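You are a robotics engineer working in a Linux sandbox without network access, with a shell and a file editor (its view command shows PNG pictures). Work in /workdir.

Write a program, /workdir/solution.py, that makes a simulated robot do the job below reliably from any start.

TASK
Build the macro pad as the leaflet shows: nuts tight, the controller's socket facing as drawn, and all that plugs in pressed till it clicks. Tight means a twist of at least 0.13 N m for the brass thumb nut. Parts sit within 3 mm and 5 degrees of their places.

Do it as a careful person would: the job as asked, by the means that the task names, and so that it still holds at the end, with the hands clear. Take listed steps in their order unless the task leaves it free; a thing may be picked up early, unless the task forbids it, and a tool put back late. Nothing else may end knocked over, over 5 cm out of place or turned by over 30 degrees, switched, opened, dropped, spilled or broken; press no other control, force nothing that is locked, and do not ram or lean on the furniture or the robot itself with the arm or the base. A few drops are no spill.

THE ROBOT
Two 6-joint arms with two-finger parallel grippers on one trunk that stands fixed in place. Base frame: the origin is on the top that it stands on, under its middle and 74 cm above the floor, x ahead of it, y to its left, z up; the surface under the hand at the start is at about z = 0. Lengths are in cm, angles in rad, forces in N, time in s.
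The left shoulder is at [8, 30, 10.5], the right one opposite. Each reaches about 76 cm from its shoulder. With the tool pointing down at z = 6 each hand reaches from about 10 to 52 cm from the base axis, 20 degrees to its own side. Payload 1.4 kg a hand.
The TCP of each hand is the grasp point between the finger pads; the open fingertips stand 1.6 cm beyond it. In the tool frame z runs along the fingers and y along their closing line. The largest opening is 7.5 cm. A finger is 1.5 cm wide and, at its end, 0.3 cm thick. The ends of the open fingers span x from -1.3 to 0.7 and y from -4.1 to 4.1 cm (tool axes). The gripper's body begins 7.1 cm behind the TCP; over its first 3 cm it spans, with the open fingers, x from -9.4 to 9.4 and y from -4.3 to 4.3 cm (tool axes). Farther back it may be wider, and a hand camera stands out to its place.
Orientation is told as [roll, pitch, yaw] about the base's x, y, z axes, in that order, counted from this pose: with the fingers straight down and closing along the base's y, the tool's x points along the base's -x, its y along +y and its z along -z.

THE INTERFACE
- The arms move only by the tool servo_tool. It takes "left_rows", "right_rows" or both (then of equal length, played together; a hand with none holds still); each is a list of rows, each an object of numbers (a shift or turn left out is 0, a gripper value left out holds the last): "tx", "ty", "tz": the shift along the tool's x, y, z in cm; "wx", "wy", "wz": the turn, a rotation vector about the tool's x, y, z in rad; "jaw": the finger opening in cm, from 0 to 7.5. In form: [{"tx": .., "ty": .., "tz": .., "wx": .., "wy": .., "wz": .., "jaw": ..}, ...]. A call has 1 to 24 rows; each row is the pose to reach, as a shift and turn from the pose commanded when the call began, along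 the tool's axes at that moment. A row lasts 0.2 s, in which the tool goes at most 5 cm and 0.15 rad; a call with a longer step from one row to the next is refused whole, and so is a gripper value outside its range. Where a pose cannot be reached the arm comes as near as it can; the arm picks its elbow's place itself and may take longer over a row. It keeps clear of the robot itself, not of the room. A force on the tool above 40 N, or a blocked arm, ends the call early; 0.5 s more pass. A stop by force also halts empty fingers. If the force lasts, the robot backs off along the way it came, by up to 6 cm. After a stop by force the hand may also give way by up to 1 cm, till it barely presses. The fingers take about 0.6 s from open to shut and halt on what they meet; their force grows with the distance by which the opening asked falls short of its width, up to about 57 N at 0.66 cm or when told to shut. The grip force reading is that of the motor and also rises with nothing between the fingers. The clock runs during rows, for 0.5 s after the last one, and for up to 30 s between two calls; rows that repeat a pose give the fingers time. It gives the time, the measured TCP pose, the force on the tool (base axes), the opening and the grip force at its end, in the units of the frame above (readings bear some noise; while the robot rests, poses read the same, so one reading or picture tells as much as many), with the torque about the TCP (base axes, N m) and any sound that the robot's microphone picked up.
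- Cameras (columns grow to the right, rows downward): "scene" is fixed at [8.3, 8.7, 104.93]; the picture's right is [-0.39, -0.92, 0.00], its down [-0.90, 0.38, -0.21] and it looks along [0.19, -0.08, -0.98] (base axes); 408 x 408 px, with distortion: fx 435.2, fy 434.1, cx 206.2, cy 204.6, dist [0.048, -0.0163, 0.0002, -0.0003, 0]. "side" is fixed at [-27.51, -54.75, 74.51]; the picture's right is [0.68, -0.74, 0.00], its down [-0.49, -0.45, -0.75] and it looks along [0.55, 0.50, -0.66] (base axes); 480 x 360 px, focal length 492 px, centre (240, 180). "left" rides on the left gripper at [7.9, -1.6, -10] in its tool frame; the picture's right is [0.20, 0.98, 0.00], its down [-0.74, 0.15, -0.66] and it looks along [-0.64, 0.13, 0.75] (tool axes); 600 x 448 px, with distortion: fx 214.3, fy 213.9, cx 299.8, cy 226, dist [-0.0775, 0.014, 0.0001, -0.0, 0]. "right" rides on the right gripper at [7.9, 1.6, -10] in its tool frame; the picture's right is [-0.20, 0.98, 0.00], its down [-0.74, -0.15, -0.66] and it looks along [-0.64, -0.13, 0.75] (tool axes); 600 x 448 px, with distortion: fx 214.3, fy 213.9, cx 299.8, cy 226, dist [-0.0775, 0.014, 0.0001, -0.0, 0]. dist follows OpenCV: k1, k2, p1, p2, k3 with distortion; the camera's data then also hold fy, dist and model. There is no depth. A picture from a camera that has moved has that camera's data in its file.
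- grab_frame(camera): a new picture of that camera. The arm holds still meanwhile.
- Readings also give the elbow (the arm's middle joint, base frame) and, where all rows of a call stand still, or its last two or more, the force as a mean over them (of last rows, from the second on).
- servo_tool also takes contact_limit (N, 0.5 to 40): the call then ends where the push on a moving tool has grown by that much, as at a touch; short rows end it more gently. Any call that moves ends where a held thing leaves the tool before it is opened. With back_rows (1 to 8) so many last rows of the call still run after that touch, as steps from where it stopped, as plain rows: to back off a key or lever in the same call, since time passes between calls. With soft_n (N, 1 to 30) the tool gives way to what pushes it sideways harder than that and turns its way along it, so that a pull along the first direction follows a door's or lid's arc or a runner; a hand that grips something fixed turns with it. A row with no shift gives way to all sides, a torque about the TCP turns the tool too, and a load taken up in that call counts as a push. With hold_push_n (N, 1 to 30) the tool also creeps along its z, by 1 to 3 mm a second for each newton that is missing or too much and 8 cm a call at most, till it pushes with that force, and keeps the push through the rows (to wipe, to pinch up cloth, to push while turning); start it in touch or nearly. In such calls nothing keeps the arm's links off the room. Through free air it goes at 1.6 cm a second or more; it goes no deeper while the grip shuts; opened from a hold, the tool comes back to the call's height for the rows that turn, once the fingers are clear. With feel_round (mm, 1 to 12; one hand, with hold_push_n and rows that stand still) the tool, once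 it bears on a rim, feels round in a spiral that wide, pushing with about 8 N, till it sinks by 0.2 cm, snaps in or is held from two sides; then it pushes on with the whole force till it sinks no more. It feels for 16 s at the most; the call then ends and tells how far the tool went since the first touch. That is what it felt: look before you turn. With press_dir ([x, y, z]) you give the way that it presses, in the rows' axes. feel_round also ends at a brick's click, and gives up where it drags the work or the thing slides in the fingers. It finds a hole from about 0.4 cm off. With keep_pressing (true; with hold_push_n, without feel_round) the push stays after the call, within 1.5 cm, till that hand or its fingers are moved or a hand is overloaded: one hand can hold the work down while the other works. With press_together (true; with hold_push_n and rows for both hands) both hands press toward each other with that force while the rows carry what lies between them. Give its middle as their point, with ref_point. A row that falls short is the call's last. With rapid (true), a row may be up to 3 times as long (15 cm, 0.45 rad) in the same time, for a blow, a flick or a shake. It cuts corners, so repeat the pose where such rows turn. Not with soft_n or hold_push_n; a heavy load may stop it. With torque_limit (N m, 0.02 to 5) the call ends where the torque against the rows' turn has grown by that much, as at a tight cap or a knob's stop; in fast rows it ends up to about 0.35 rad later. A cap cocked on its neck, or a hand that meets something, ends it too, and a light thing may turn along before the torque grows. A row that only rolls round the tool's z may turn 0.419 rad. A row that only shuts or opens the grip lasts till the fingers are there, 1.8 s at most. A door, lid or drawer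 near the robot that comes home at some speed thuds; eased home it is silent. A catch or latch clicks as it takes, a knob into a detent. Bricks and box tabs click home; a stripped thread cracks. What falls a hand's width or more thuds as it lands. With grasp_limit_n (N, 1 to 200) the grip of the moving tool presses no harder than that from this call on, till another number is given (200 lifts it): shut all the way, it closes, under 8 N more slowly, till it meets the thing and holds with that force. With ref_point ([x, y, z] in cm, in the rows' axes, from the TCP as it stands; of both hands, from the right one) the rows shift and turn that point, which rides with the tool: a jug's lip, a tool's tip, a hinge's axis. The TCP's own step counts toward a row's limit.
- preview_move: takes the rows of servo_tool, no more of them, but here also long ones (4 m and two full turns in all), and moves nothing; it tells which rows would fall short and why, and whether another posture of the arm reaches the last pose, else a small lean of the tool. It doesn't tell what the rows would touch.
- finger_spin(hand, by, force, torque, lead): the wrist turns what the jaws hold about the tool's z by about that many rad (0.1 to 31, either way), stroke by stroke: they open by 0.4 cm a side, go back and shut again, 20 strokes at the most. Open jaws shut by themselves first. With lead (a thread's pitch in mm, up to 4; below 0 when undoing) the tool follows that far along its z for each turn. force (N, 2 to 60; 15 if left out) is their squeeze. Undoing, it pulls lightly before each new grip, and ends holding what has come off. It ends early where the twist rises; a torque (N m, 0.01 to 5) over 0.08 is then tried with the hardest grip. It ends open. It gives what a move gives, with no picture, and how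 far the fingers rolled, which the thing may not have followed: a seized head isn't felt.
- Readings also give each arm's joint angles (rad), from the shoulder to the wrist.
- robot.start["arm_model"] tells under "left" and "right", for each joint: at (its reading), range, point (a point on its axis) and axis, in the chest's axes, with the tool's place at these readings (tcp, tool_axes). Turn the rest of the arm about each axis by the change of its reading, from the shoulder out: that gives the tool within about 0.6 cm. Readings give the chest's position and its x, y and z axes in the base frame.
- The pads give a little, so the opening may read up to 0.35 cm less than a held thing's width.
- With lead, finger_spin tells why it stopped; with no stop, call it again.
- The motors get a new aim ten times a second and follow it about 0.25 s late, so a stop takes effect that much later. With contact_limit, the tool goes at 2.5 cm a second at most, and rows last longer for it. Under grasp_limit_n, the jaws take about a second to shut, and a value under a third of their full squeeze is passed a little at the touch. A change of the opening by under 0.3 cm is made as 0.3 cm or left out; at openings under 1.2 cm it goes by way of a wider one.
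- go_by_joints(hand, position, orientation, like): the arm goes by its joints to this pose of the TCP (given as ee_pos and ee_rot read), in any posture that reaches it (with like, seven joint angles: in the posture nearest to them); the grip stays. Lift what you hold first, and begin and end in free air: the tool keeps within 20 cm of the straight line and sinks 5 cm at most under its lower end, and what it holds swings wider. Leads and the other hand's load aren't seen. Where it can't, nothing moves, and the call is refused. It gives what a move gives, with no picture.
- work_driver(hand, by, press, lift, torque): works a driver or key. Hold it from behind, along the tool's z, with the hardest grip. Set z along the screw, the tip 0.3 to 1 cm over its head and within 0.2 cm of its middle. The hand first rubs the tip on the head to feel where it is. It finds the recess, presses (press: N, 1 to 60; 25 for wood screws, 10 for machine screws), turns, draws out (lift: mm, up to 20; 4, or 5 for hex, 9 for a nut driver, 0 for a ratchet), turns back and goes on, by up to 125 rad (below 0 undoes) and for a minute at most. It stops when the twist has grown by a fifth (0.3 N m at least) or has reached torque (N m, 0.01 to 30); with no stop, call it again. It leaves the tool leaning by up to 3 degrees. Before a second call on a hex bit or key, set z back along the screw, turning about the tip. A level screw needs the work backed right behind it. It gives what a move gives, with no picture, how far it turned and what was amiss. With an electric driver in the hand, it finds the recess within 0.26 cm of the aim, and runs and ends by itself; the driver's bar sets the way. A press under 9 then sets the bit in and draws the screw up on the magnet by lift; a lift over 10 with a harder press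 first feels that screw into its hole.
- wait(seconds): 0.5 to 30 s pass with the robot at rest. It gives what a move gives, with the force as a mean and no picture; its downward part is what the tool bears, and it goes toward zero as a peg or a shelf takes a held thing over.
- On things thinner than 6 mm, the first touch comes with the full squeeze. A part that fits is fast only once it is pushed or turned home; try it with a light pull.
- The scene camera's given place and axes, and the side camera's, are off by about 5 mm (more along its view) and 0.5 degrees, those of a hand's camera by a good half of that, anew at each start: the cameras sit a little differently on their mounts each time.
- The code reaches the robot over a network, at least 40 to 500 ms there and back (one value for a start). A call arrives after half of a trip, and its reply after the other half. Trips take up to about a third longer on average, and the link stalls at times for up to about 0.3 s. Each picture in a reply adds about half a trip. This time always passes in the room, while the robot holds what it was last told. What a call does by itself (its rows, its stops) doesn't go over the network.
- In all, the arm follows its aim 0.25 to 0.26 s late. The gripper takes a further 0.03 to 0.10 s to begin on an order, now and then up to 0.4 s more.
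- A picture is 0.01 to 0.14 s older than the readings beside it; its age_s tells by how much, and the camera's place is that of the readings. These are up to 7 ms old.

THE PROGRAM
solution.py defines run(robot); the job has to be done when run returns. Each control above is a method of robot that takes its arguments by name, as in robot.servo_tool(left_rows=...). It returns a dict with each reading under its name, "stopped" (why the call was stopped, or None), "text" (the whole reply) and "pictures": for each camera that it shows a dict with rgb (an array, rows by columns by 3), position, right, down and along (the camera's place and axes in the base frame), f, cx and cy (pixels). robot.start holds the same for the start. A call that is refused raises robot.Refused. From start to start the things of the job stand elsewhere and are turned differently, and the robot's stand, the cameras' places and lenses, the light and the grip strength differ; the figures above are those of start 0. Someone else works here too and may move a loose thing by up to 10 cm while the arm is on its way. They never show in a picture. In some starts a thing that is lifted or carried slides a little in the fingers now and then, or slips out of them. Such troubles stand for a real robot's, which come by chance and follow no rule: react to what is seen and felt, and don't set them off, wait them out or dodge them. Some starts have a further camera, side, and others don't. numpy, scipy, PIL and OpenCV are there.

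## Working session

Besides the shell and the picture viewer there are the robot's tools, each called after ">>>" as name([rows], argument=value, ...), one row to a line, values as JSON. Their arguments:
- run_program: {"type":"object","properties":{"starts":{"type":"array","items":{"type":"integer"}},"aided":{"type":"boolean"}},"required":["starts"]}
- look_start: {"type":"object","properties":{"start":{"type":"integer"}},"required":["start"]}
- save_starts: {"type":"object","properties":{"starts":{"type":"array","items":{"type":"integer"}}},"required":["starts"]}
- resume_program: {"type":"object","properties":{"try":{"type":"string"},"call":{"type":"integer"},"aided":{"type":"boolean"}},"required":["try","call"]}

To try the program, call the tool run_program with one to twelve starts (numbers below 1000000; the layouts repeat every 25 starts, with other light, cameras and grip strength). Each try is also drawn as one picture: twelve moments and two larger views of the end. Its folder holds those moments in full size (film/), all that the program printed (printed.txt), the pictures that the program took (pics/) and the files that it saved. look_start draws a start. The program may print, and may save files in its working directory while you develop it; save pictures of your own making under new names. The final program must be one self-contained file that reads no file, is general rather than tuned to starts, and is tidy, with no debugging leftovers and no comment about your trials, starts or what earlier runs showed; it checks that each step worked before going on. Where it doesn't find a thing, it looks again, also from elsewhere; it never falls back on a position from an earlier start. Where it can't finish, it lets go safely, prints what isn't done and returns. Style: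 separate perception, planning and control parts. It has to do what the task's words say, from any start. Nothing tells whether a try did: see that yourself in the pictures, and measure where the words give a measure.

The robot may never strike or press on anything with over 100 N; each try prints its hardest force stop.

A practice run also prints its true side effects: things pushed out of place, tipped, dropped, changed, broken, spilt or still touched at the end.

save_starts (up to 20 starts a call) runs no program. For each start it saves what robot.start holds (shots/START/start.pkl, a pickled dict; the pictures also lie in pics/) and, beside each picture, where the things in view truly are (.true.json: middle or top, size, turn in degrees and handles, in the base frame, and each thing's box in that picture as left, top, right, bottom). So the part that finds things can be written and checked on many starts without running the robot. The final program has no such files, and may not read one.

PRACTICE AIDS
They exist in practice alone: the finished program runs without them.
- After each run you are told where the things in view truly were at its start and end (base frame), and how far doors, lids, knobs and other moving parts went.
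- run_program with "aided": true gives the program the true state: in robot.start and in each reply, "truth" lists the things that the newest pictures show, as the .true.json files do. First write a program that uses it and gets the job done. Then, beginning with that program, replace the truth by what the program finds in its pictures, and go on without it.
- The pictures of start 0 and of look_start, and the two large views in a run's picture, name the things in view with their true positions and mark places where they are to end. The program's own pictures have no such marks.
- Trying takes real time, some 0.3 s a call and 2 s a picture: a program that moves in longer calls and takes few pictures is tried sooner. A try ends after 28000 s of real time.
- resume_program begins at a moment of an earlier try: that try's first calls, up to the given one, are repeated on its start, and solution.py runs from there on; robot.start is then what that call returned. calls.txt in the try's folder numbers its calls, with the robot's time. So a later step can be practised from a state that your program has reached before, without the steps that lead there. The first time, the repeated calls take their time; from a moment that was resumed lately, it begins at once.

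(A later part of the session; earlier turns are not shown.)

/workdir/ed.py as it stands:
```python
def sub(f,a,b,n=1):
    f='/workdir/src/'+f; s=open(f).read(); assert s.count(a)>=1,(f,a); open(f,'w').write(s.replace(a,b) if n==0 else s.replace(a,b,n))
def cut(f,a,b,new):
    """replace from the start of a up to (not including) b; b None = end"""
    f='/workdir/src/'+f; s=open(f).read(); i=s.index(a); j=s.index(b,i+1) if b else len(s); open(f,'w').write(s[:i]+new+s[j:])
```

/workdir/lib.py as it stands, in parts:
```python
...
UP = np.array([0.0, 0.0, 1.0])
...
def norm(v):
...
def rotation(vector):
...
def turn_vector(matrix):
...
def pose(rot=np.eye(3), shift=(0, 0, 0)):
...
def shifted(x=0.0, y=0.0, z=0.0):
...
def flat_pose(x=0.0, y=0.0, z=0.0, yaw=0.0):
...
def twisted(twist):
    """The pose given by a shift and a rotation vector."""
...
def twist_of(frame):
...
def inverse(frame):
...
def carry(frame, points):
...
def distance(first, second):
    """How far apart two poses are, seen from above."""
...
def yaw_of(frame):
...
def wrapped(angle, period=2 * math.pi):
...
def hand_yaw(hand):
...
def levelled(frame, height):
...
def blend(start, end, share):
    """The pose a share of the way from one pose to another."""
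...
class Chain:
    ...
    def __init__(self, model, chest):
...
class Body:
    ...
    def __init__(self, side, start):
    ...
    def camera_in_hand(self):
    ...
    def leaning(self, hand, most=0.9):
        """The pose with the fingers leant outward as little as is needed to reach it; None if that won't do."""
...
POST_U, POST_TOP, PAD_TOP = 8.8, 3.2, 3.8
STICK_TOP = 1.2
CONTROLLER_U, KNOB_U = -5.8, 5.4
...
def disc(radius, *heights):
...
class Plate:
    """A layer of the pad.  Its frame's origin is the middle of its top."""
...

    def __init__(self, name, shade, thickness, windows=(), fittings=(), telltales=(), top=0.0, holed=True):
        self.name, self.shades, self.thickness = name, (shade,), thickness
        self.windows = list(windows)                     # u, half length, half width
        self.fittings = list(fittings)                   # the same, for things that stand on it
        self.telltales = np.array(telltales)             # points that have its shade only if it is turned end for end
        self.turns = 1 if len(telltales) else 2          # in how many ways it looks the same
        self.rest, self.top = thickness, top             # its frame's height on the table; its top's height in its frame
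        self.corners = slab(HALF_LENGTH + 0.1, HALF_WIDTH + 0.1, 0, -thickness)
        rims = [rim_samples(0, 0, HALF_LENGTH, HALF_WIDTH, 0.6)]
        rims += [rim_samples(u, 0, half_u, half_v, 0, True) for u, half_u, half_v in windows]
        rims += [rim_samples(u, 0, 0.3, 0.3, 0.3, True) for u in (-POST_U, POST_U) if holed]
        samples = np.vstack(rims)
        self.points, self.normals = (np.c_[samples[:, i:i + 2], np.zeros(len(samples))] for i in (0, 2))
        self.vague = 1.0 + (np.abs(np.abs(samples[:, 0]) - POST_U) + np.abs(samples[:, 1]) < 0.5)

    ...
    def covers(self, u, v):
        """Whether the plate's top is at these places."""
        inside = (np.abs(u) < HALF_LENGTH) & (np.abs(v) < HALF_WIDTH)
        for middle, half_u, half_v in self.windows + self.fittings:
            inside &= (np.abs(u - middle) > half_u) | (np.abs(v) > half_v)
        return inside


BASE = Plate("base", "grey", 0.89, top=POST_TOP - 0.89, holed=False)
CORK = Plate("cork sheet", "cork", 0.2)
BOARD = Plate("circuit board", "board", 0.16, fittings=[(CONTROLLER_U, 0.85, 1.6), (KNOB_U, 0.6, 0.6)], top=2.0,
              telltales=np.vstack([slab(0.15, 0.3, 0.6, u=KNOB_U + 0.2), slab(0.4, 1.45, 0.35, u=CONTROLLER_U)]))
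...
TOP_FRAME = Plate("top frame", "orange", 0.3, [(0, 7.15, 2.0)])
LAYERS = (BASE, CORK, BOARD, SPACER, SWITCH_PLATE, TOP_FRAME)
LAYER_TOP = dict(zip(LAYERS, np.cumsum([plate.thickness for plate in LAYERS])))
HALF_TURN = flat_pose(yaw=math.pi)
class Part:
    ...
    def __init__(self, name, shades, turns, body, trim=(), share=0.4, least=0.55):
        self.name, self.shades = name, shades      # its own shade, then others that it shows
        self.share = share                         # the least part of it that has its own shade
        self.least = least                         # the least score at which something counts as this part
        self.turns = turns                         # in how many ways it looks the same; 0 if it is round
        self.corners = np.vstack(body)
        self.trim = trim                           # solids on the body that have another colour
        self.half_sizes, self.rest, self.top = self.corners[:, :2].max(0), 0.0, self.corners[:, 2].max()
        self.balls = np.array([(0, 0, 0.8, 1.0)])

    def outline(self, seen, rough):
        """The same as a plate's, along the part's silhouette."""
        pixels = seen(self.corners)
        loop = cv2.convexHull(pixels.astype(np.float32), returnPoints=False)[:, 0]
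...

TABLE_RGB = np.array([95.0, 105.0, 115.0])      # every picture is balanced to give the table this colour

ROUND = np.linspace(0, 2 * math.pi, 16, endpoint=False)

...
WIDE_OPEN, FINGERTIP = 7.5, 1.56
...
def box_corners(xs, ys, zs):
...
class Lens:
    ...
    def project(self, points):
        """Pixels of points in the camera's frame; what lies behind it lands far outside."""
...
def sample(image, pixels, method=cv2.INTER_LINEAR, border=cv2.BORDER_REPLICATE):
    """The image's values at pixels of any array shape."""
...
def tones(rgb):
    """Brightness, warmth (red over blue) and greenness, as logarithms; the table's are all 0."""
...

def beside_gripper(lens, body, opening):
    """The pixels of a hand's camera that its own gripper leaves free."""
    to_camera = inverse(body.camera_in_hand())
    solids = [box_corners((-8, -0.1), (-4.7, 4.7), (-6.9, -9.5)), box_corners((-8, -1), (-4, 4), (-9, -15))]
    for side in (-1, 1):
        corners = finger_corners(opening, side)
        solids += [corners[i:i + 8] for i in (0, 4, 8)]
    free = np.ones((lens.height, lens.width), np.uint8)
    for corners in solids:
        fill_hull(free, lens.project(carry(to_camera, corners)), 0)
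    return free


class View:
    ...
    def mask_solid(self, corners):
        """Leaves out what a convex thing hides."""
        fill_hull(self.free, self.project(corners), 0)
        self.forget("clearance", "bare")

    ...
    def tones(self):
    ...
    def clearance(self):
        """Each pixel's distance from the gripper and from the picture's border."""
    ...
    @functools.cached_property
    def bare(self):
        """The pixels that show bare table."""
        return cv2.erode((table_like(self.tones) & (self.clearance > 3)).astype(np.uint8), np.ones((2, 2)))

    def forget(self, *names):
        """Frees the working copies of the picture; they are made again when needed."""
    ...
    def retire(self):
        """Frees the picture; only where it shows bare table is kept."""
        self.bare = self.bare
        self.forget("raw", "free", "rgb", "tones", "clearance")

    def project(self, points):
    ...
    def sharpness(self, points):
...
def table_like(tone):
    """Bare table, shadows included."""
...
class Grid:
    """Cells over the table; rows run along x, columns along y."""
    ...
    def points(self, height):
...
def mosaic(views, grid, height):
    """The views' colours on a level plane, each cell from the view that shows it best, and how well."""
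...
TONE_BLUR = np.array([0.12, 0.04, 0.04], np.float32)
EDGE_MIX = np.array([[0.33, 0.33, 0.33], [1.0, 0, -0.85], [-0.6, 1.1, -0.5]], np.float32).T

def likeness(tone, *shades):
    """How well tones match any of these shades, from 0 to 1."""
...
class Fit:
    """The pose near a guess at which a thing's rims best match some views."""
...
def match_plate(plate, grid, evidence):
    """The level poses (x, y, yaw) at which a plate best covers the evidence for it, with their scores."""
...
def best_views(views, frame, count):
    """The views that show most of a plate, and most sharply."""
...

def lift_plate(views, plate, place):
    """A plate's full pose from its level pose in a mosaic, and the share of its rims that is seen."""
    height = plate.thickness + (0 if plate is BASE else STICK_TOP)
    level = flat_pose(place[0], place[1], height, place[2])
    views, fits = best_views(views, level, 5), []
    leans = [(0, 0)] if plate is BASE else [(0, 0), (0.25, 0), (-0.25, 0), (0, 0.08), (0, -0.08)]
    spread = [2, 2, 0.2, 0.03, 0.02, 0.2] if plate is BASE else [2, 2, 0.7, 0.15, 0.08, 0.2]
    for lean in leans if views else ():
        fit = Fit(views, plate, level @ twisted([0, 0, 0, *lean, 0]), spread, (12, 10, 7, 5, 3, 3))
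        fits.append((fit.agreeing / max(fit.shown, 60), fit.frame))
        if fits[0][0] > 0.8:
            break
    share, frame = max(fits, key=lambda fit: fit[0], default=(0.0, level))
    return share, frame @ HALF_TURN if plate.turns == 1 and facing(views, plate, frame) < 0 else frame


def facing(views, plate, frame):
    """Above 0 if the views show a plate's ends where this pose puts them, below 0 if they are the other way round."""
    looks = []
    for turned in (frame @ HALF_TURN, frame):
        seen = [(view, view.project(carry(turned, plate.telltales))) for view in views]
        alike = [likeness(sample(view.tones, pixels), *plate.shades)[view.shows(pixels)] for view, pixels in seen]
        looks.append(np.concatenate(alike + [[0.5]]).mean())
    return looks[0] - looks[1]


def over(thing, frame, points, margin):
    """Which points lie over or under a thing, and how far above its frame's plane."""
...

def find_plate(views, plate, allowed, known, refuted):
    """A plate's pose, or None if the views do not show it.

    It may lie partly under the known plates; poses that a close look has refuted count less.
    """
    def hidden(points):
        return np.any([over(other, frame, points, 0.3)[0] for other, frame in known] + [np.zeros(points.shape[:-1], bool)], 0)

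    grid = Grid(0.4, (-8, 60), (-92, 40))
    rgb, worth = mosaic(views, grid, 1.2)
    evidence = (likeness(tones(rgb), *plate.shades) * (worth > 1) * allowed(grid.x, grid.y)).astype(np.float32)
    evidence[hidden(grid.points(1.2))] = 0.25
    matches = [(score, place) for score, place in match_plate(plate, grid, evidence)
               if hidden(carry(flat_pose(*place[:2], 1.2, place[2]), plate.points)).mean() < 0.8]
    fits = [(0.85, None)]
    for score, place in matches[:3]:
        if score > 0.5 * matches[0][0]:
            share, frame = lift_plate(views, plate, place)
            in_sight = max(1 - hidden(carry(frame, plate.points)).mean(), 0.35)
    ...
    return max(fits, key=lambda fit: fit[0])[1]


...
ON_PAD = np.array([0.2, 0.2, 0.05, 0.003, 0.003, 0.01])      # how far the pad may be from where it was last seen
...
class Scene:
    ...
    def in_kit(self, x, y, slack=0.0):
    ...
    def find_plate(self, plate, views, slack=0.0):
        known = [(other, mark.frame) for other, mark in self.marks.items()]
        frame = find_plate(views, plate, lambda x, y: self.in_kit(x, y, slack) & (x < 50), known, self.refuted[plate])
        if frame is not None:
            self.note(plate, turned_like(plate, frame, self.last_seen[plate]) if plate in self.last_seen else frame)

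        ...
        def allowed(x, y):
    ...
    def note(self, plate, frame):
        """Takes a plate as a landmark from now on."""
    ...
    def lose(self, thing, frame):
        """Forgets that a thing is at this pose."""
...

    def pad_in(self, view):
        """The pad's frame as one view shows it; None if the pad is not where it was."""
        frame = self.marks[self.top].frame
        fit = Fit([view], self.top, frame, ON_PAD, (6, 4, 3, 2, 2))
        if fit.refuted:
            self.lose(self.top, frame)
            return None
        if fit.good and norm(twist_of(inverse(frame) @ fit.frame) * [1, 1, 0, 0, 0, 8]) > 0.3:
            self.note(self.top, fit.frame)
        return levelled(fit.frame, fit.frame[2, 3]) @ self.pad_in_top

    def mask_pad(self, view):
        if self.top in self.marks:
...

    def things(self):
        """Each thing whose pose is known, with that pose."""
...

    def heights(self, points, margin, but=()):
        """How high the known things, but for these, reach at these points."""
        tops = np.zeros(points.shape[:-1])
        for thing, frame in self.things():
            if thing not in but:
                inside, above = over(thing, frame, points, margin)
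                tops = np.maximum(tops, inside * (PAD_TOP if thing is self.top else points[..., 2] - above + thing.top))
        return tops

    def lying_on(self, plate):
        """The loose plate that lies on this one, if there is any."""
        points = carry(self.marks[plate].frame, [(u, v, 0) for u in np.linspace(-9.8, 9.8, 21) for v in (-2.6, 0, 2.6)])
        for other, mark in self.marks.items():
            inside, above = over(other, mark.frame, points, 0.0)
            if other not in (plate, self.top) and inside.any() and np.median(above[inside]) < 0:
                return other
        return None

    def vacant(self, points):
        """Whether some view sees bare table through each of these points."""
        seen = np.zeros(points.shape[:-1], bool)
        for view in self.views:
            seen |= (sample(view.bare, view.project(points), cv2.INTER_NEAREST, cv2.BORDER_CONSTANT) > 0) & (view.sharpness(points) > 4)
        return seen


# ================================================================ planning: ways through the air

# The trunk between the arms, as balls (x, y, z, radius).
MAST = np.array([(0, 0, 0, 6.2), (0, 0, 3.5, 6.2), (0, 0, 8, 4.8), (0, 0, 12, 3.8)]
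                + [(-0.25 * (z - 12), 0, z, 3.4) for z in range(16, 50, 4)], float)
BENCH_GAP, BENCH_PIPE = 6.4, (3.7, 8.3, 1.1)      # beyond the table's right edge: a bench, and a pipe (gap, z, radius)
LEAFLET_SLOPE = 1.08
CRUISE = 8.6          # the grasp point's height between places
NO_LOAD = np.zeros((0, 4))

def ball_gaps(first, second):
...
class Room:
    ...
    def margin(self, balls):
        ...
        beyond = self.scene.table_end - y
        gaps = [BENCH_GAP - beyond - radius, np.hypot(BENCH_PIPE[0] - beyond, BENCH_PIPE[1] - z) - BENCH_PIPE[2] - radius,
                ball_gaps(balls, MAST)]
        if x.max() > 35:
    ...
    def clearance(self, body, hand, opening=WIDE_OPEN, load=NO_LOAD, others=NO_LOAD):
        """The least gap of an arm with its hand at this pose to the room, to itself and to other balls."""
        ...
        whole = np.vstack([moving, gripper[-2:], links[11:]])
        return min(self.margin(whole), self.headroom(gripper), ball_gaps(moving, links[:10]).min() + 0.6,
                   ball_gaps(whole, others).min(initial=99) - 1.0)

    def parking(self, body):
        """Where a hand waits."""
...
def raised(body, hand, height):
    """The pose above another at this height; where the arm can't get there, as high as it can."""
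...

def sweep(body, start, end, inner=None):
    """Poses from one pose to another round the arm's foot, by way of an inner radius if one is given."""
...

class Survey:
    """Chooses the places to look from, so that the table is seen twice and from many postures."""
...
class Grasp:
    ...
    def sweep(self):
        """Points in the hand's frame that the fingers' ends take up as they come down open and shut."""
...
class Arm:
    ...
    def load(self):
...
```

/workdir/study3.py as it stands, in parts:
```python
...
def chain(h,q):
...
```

```bash
cd /workdir; cp -r src src_old5; python3 - <<'E'
from ed import *
# ---- kit: relief of the plates
sub('25_kit.py','''    def __init__(self, name, shade, thickness, windows=(), fittings=(), telltales=(), top=0.0, holed=True):''',
'''    def __init__(self, name, shade, thickness, windows=(), fittings=(), telltales=(), holed=True):''')
sub('25_kit.py','''# the same, for things that stand on it''','''# the same and a height, for things that stand on it''')
sub('25_kit.py','''        self.rest, self.top = thickness, top             # its frame's height on the table; its top's height in its frame
''','''        self.rest = thickness                            # its frame's height on the table
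''')
sub('25_kit.py','''        for middle, half_u, half_v in self.windows + self.fittings:
            inside &= (np.abs(u - middle) > half_u) | (np.abs(v) > half_v)
        return inside
''','''        for middle, half_u, half_v, *_ in self.windows + self.fittings:
            inside &= (np.abs(u - middle) > half_u) | (np.abs(v) > half_v)
        return inside

    def relief(self, local, margin):
        """How far above its frame's plane it reaches within a margin of these points."""
        return np.max([height * (np.abs(local[..., 0] - u) < half_u + margin) * (np.abs(local[..., 1]) < half_v + margin)
                       for u, half_u, half_v, height in self.fittings] + [0 * local[..., 0]], 0)
''')
sub('25_kit.py','''BASE = Plate("base", "grey", 0.89, top=POST_TOP - 0.89, holed=False)''','''BASE = Plate("base", "grey", 0.89, fittings=[(u, 0.3, 0.3, POST_TOP - 0.89) for u in (-POST_U, POST_U)], holed=False)''')
sub('25_kit.py','''fittings=[(CONTROLLER_U, 0.85, 1.6), (KNOB_U, 0.6, 0.6)], top=2.0,''','''fittings=[(CONTROLLER_U, 0.85, 1.6, 0.5), (KNOB_U, 0.6, 0.6, 2.0)],''')
sub('25_kit.py','''        self.balls = np.array([(0, 0, 0.8, 1.0)])
''','''        self.balls = np.array([(0, 0, 0.8, 1.0)])

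    def relief(self, local, margin):
        return self.top
''')
# ---- view: what the ground shows
sub('30_view.py','''ROUND = np''','''BARE, TAKEN = 1, 2                              # what a pixel shows: the table, or something on it
ROUND = np''')
sub('30_view.py','''every picture is balanced to give the table this colour

''','''every picture is balanced to give the table this colour
''')
sub('30_view.py','''self.forget("clearance", "bare")''','''self.forget("clearance", "ground")''')
sub('30_view.py','''    def bare(self):
        """The pixels that show bare table."""
        return cv2.erode((table_like(self.tones) & (self.clearance > 3)).astype(np.uint8), np.ones((2, 2)))
''','''    def ground(self):
        """For each pixel BARE, TAKEN, or 0 if it does not tell."""
        bare, shown = table_like(self.tones), self.clearance > 3
        return sum(value * cv2.erode((where & shown).astype(np.uint8), np.ones((2, 2))) for value, where in ((BARE, bare), (TAKEN, ~bare)))

    def ground_at(self, points):
        return sample(self.ground, self.project(points), cv2.INTER_NEAREST, cv2.BORDER_CONSTANT) * (self.sharpness(points) > 4)
''')
sub('30_view.py','''        self.bare = self.bare
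''','''        self.ground = self.ground
''')
sub('30_view.py','''def beside_gripper(lens, body, opening):
    """The pixels of a hand's camera that its own gripper leaves free."""
    to_camera = inverse(body.camera_in_hand())
    solids = [box_corners((-8, -0.1), (-4.7, 4.7), (-6.9, -9.5)), box_corners((-8, -1), (-4, 4), (-9, -15))]
''','''def beside_gripper(lens, body, opening, *held):
    """The pixels of a hand's camera that its own gripper, and the solids that it holds, leave free."""
    to_camera = inverse(body.camera_in_hand())
    solids = [box_corners((-8, -0.1), (-4.7, 4.7), (-6.9, -9.5)), box_corners((-8, -1), (-4, 4), (-9, -15)), *held]
''')
# ---- plates: search
cut('32_plates.py','def lift_plate(','def facing(','''def lift_plate(views, plate, place, height):
    """A plate's full pose from its level pose in a mosaic, and the share of its rims that is seen."""
    level = flat_pose(place[0], place[1], height, place[2])
    views, fits = best_views(views, level, 5), []
    for lean in LEANS if views else ():
        fit = Fit(views, plate, level @ twisted([0, 0, 0, *lean, 0]), [2, 2, 0.7, 0.15, 0.08, 0.2], (12, 10, 7, 5, 3, 3))
        fits.append((fit.agreeing / max(fit.shown, 60) * (1.0 if fit.good else 0.5), fit.frame))
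        if fits[-1][0] > 0.8:
            break
    share, frame = max(fits, key=lambda fit: fit[0], default=(0.0, level))
    return share, frame @ HALF_TURN if plate.turns == 1 and facing(views, plate, frame) < 0 else frame


''')
sub('32_plates.py','''EDGE_MIX =''','''LEANS = ((0, 0), (0.25, 0), (-0.25, 0), (0, 0.1), (0, -0.1))      # about u and v, to start from
EDGE_MIX =''')
cut('32_plates.py','def find_plate(',None,'''def plate_matches(views, plate, allowed, height, covers):
    """Poses at about this height at which the views show a plate, perhaps partly under others; each with a score."""
    def hidden(points):
        return np.any([over(other, frame, points, 0.3)[0] for other, frame in covers] + [np.zeros(points.shape[:-1], bool)], 0)

    grid = Grid(0.4, (-8, 60), (-92, 40))
    rgb, worth = mosaic(views, grid, height)
    evidence = (likeness(tones(rgb), *plate.shades) * (worth > 1) * allowed(grid.x, grid.y)).astype(np.float32)
    evidence[hidden(grid.points(height))] = 0.25
    matches = [(score, place) for score, place in match_plate(plate, grid, evidence)
               if hidden(carry(flat_pose(*place[:2], height, place[2]), plate.points)).mean() < 0.8]
    for score, place in matches[:3]:
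        if score > 0.5 * matches[0][0]:
            share, frame = lift_plate(views, plate, place, height)
            in_sight = max(1 - hidden(carry(frame, plate.points)).mean(), 0.35)
            yield min(share / in_sight, 1.0) + 0.5 * score, frame


def find_plate(views, plate, allowed, known, refuted, fallen):
    """A plate's pose, or None if the views do not show it.

    It may lie partly under the known plates, and on top of them if it has fallen.  Poses that a
    close look has refuted count less.
    """
    def mistaken(frame):
        alike = [other for thing, other in known if (thing.shades[0] in PALE) and (plate.shades[0] in PALE)]
        return any(distance(frame, other) < 0.6 and abs(wrapped(yaw_of(frame) - yaw_of(other), math.pi)) < 0.08
                   and frame[2, 3] < other[2, 3] + 0.15 for other in alike)

    fits = list(plate_matches(views, plate, allowed, plate.thickness + (0 if plate is BASE else STICK_TOP), known))
    for height in (plate.thickness, 1.6, 2.9) if fallen else ():
        if max((score for score, _ in fits), default=0) < 1.15:
            fits += [(score, frame) for score, frame in plate_matches(views, plate, allowed, height, ()) if not mistaken(frame)]
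    fits = [(score - 0.15 * sum(distance(frame, old) < 0.8 for old in refuted), frame) for score, frame in fits]
    return max([(0.85, None)] + fits, key=lambda fit: fit[0])[1]


''')
sub('32_plates.py','''LEANS = (''','''PALE = ("grey", "white")      # shades that can be taken for one another
LEANS = (''')
sub('32_plates.py','''if (thing.shades[0] in PALE) and (plate.shades[0] in PALE)]''','''if thing.shades[0] in PALE and plate.shades[0] in PALE]''')
# ---- scene
sub('40_scene.py','''        frame = find_plate(views, plate, lambda x, y: self.in_kit(x, y, slack) & (x < 50), known, self.refuted[plate])
''','''        frame = find_plate(views, plate, lambda x, y: self.in_kit(x, y, slack) & (x < 54), known, self.refuted[plate],
                           plate in self.last_seen)
''')
cut('40_scene.py','    def pad_in(','    def mask_pad','''    def pad_in(self, view):
        """The pad's frame as a view shows it, and whether it shows that well; None if the pad is not where it was."""
        frame = self.marks[self.top].frame
        fit = Fit([view], self.top, frame, ON_PAD, (6, 4, 3, 2, 2))
        if fit.refuted:
            self.lose(self.top, frame)
            return None, False
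        if fit.good and norm(twist_of(inverse(frame) @ fit.frame) * [1, 1, 0, 0, 0, 8]) > 0.3:
            self.note(self.top, fit.frame)
        return levelled(fit.frame, fit.frame[2, 3]) @ self.pad_in_top, fit.good

''')
cut('40_scene.py','    def heights(','    def lying_on','''    def heights(self, points, margin, but=()):
        """How high the known things, but for these, reach within a margin of these points."""
        tops = np.zeros(points.shape[:-1])
        for thing, frame in self.things():
            if thing not in but:
                inside, above = over(thing, frame, points, margin)
                if inside.any():
                    tops = np.maximum(tops, inside * (self._pad_heights(points, margin) if thing is self.top else
                                                      points[..., 2] - above + thing.relief(carry(inverse(frame), points), margin)))
        return tops

    def _pad_heights(self, points, margin):
        local = carry(inverse(self.pad), points)
        tops = [LAYER_TOP[plate] + plate.relief(local, margin) for plate in LAYERS[:LAYERS.index(self.top) + 1]]
        return np.max(tops + [PAD_TOP * (np.abs(local[..., 1]) < 1.8 + margin) * (self.top is TOP_FRAME)], 0)

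''')
cut('40_scene.py','    def vacant(',None,'''    def vacant(self, points):
        """Whether some view sees bare table through each of these points."""
        return np.any([view.ground_at(points) == BARE for view in self.views], 0)

    def occupied(self, points, thing, frame):
        """Whether some view sees something through each of these points that is not this thing."""
        seen = np.zeros(points.shape[:-1], bool)
        levels = np.linspace(0, frame[2, 3] + thing.relief(np.zeros(3), 20.0), 4)
        for view in self.views:
            eye = view.camera[:3, 3]
            own = [over(thing, frame, eye + (points - eye) * (level - eye[2]) / (points[..., 2:] - eye[2]), 0.3)[0] for level in levels]
            seen |= (view.ground_at(points) == TAKEN) & ~np.any(own, 0)
        return seen


''')
# ---- room
sub('50_room.py','''BENCH_GAP, BENCH_PIPE = 6.4, (3.7, 8.3, 1.1)      # beyond the table's right edge: a bench, and a pipe (gap, z, radius)''',
'''BENCH_GAPS = (2.6, 4.4)           # from the table's right edge to the bench beside it: at the near end, and farther on
BENCH_PIPE = (3.7, 8.3, 1.1)      # a pipe along the bench: gap, z, radius''')
sub('50_room.py','''        gaps = [BENCH_GAP - beyond - radius, np.hypot(BENCH_PIPE[0] - beyond, BENCH_PIPE[1] - z) - BENCH_PIPE[2] - radius,
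                ball_gaps(balls, MAST)]''','''        gaps = [np.interp(x, (10, 14), BENCH_GAPS) - beyond - radius, ball_gaps(balls, MAST),
                np.hypot(BENCH_PIPE[0] - beyond, BENCH_PIPE[1] - z) - BENCH_PIPE[2] - radius]''')
sub('50_room.py','''ball_gaps(moving, links[:10]).min() + 0.6,''','''ball_gaps(moving, links[:10]).min() - 0.2,''')
sub('50_room.py','''    def parking(self, body):''','''    def above(self, body, hand, height, *bulk):
        """A pose over another at about this height: straight above it if that is clear, else a little aside."""
        def worth(option):
            return min(self.clearance(body, option, *bulk), 1.5) - 0.15 * distance(option, hand) - 0.3 * max(height - option[2, 3], 0)

        straight = raised(body, hand, height)
        if worth(straight) > 1.0:
            return straight
        aside = [raised(body, shifted(*shift) @ hand, height) for reach in (2.5, 5.0) for shift in disc(reach, 0)[::3]]
        return max([straight] + aside, key=worth)

    def parking(self, body):''')
cut('50_room.py','def sweep(','class Survey','''def sweep(body, start, end, inner=None, fan=math.pi):
    """Poses from one pose to another round the arm's foot, by way of an inner radius within a fan if one is given."""
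    def polar(hand):
        away = hand[:2, 3] - body.chain.foot
        bearing = math.atan2(away[1], away[0])
        return np.array([norm(away), bearing, hand[2, 3], wrapped(hand_yaw(hand) - bearing)])

    marks = [polar(start), polar(end)]
    leans = [pose(rotation(-UP * hand_yaw(hand)) @ hand[:3, :3]) for hand in (start, end)]
    if inner is not None:
        marks[1:1] = [np.r_[inner, np.clip(mark[1], -fan, fan), max(mark[2], CRUISE), mark[3]] for mark in marks]
    legs = [max(math.hypot(b[0] - a[0], (b[1] - a[1]) * max(a[0], b[0]), b[2] - a[2]) / 4.0,
                abs(b[1] + b[3] - a[1] - a[3]) / 0.135, abs(b[3] - a[3]) / 0.2, 1e-3) for a, b in zip(marks, marks[1:])]
    count = math.ceil(max(sum(legs), norm(turn_vector(inverse(leans[0]) @ leans[1])) / 0.1))
    stations, path = np.cumsum([0] + legs) / sum(legs), []
    for share in np.arange(1, count) / count:
        reach, bearing, height, turn = (np.interp(share, stations, values) for values in np.array(marks).T)
        spot = body.chain.foot + reach * np.array([math.cos(bearing), math.sin(bearing)])
        hand = flat_pose(*spot, height, bearing + turn) @ blend(*leans, share)
        leant = body.leaning(hand)
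        path.append(hand if leant is None else leant)
    return path + [end]


def route(room, body, start, goal, opening=WIDE_OPEN, load=NO_LOAD, others=NO_LOAD):
    """Poses that lead up from the start, across and down to the goal; None if no way is clear."""
    def clear(hand):
        return room.clearance(body, hand, opening, load, others)

    def sag(hand):
        return CRUISE - 3.6 - carry(hand, load[:, :3])[:, 2].min(initial=99)

    if clear(goal) < -0.5:
        return None
    first, last = (room.above(body, hand, CRUISE, opening, load, others) for hand in (start, goal))
    wanted, least = min(2.0, clear(first), clear(last)) - 0.4, min(0.0, clear(first), clear(last)) - 0.3
    ways = []
    for detour in DETOURS:
        path = sweep(body, first, last, *detour)
        gap = min(clear(hand) for hand in path)
        lack = max(wanted - gap, max(map(sag, path)) - max(sag(first), sag(last), 0))
        if gap > least and lack < 1.6:
            ways.append((lack, [first] + path + [goal]))
            if lack <= 0:
                break
    return min(ways, key=lambda way: way[0], default=(0, None))[1]


''')
sub('50_room.py','''NO_LOAD = np''','''DETOURS = ((), (30.0,), (22.0,), (26.0, 0.8), (32.0, 0.4), (20.0, 0.4))      # inner radius, fan
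NO_LOAD = np''')
E
grep -n "\.top\b" src/*.py devtail.py | grep -v "self\.top\b\|scene\.top\|S\.top"; grep -n "\.bare\|'bare'" src/*.py *.py | grep -v "^lib.py" | cut -c1-140
```

```text
devtail.py:18:    mid = (thing.corners[:, 2].min() * (thing in LAYERS) + max(thing.top, 1.5 * ('switch' in thing.name and thing not in LAYERS), 1.2 * (thing is CONTROLLER))) / 2
devtail.py:29:            if 'raw' in d and all(o is not v for v in D.B.scene.views[-1:]): d['bare'] = o.bare; d.pop('raw'); d.pop('free')
toff.py:24:    for v in vs: v.bare; v.forget()
tplan.py:17:        for v in S.views: fill_hull(v.bare,v.project(carry(frame,thing.corners*1.2)),1)
```

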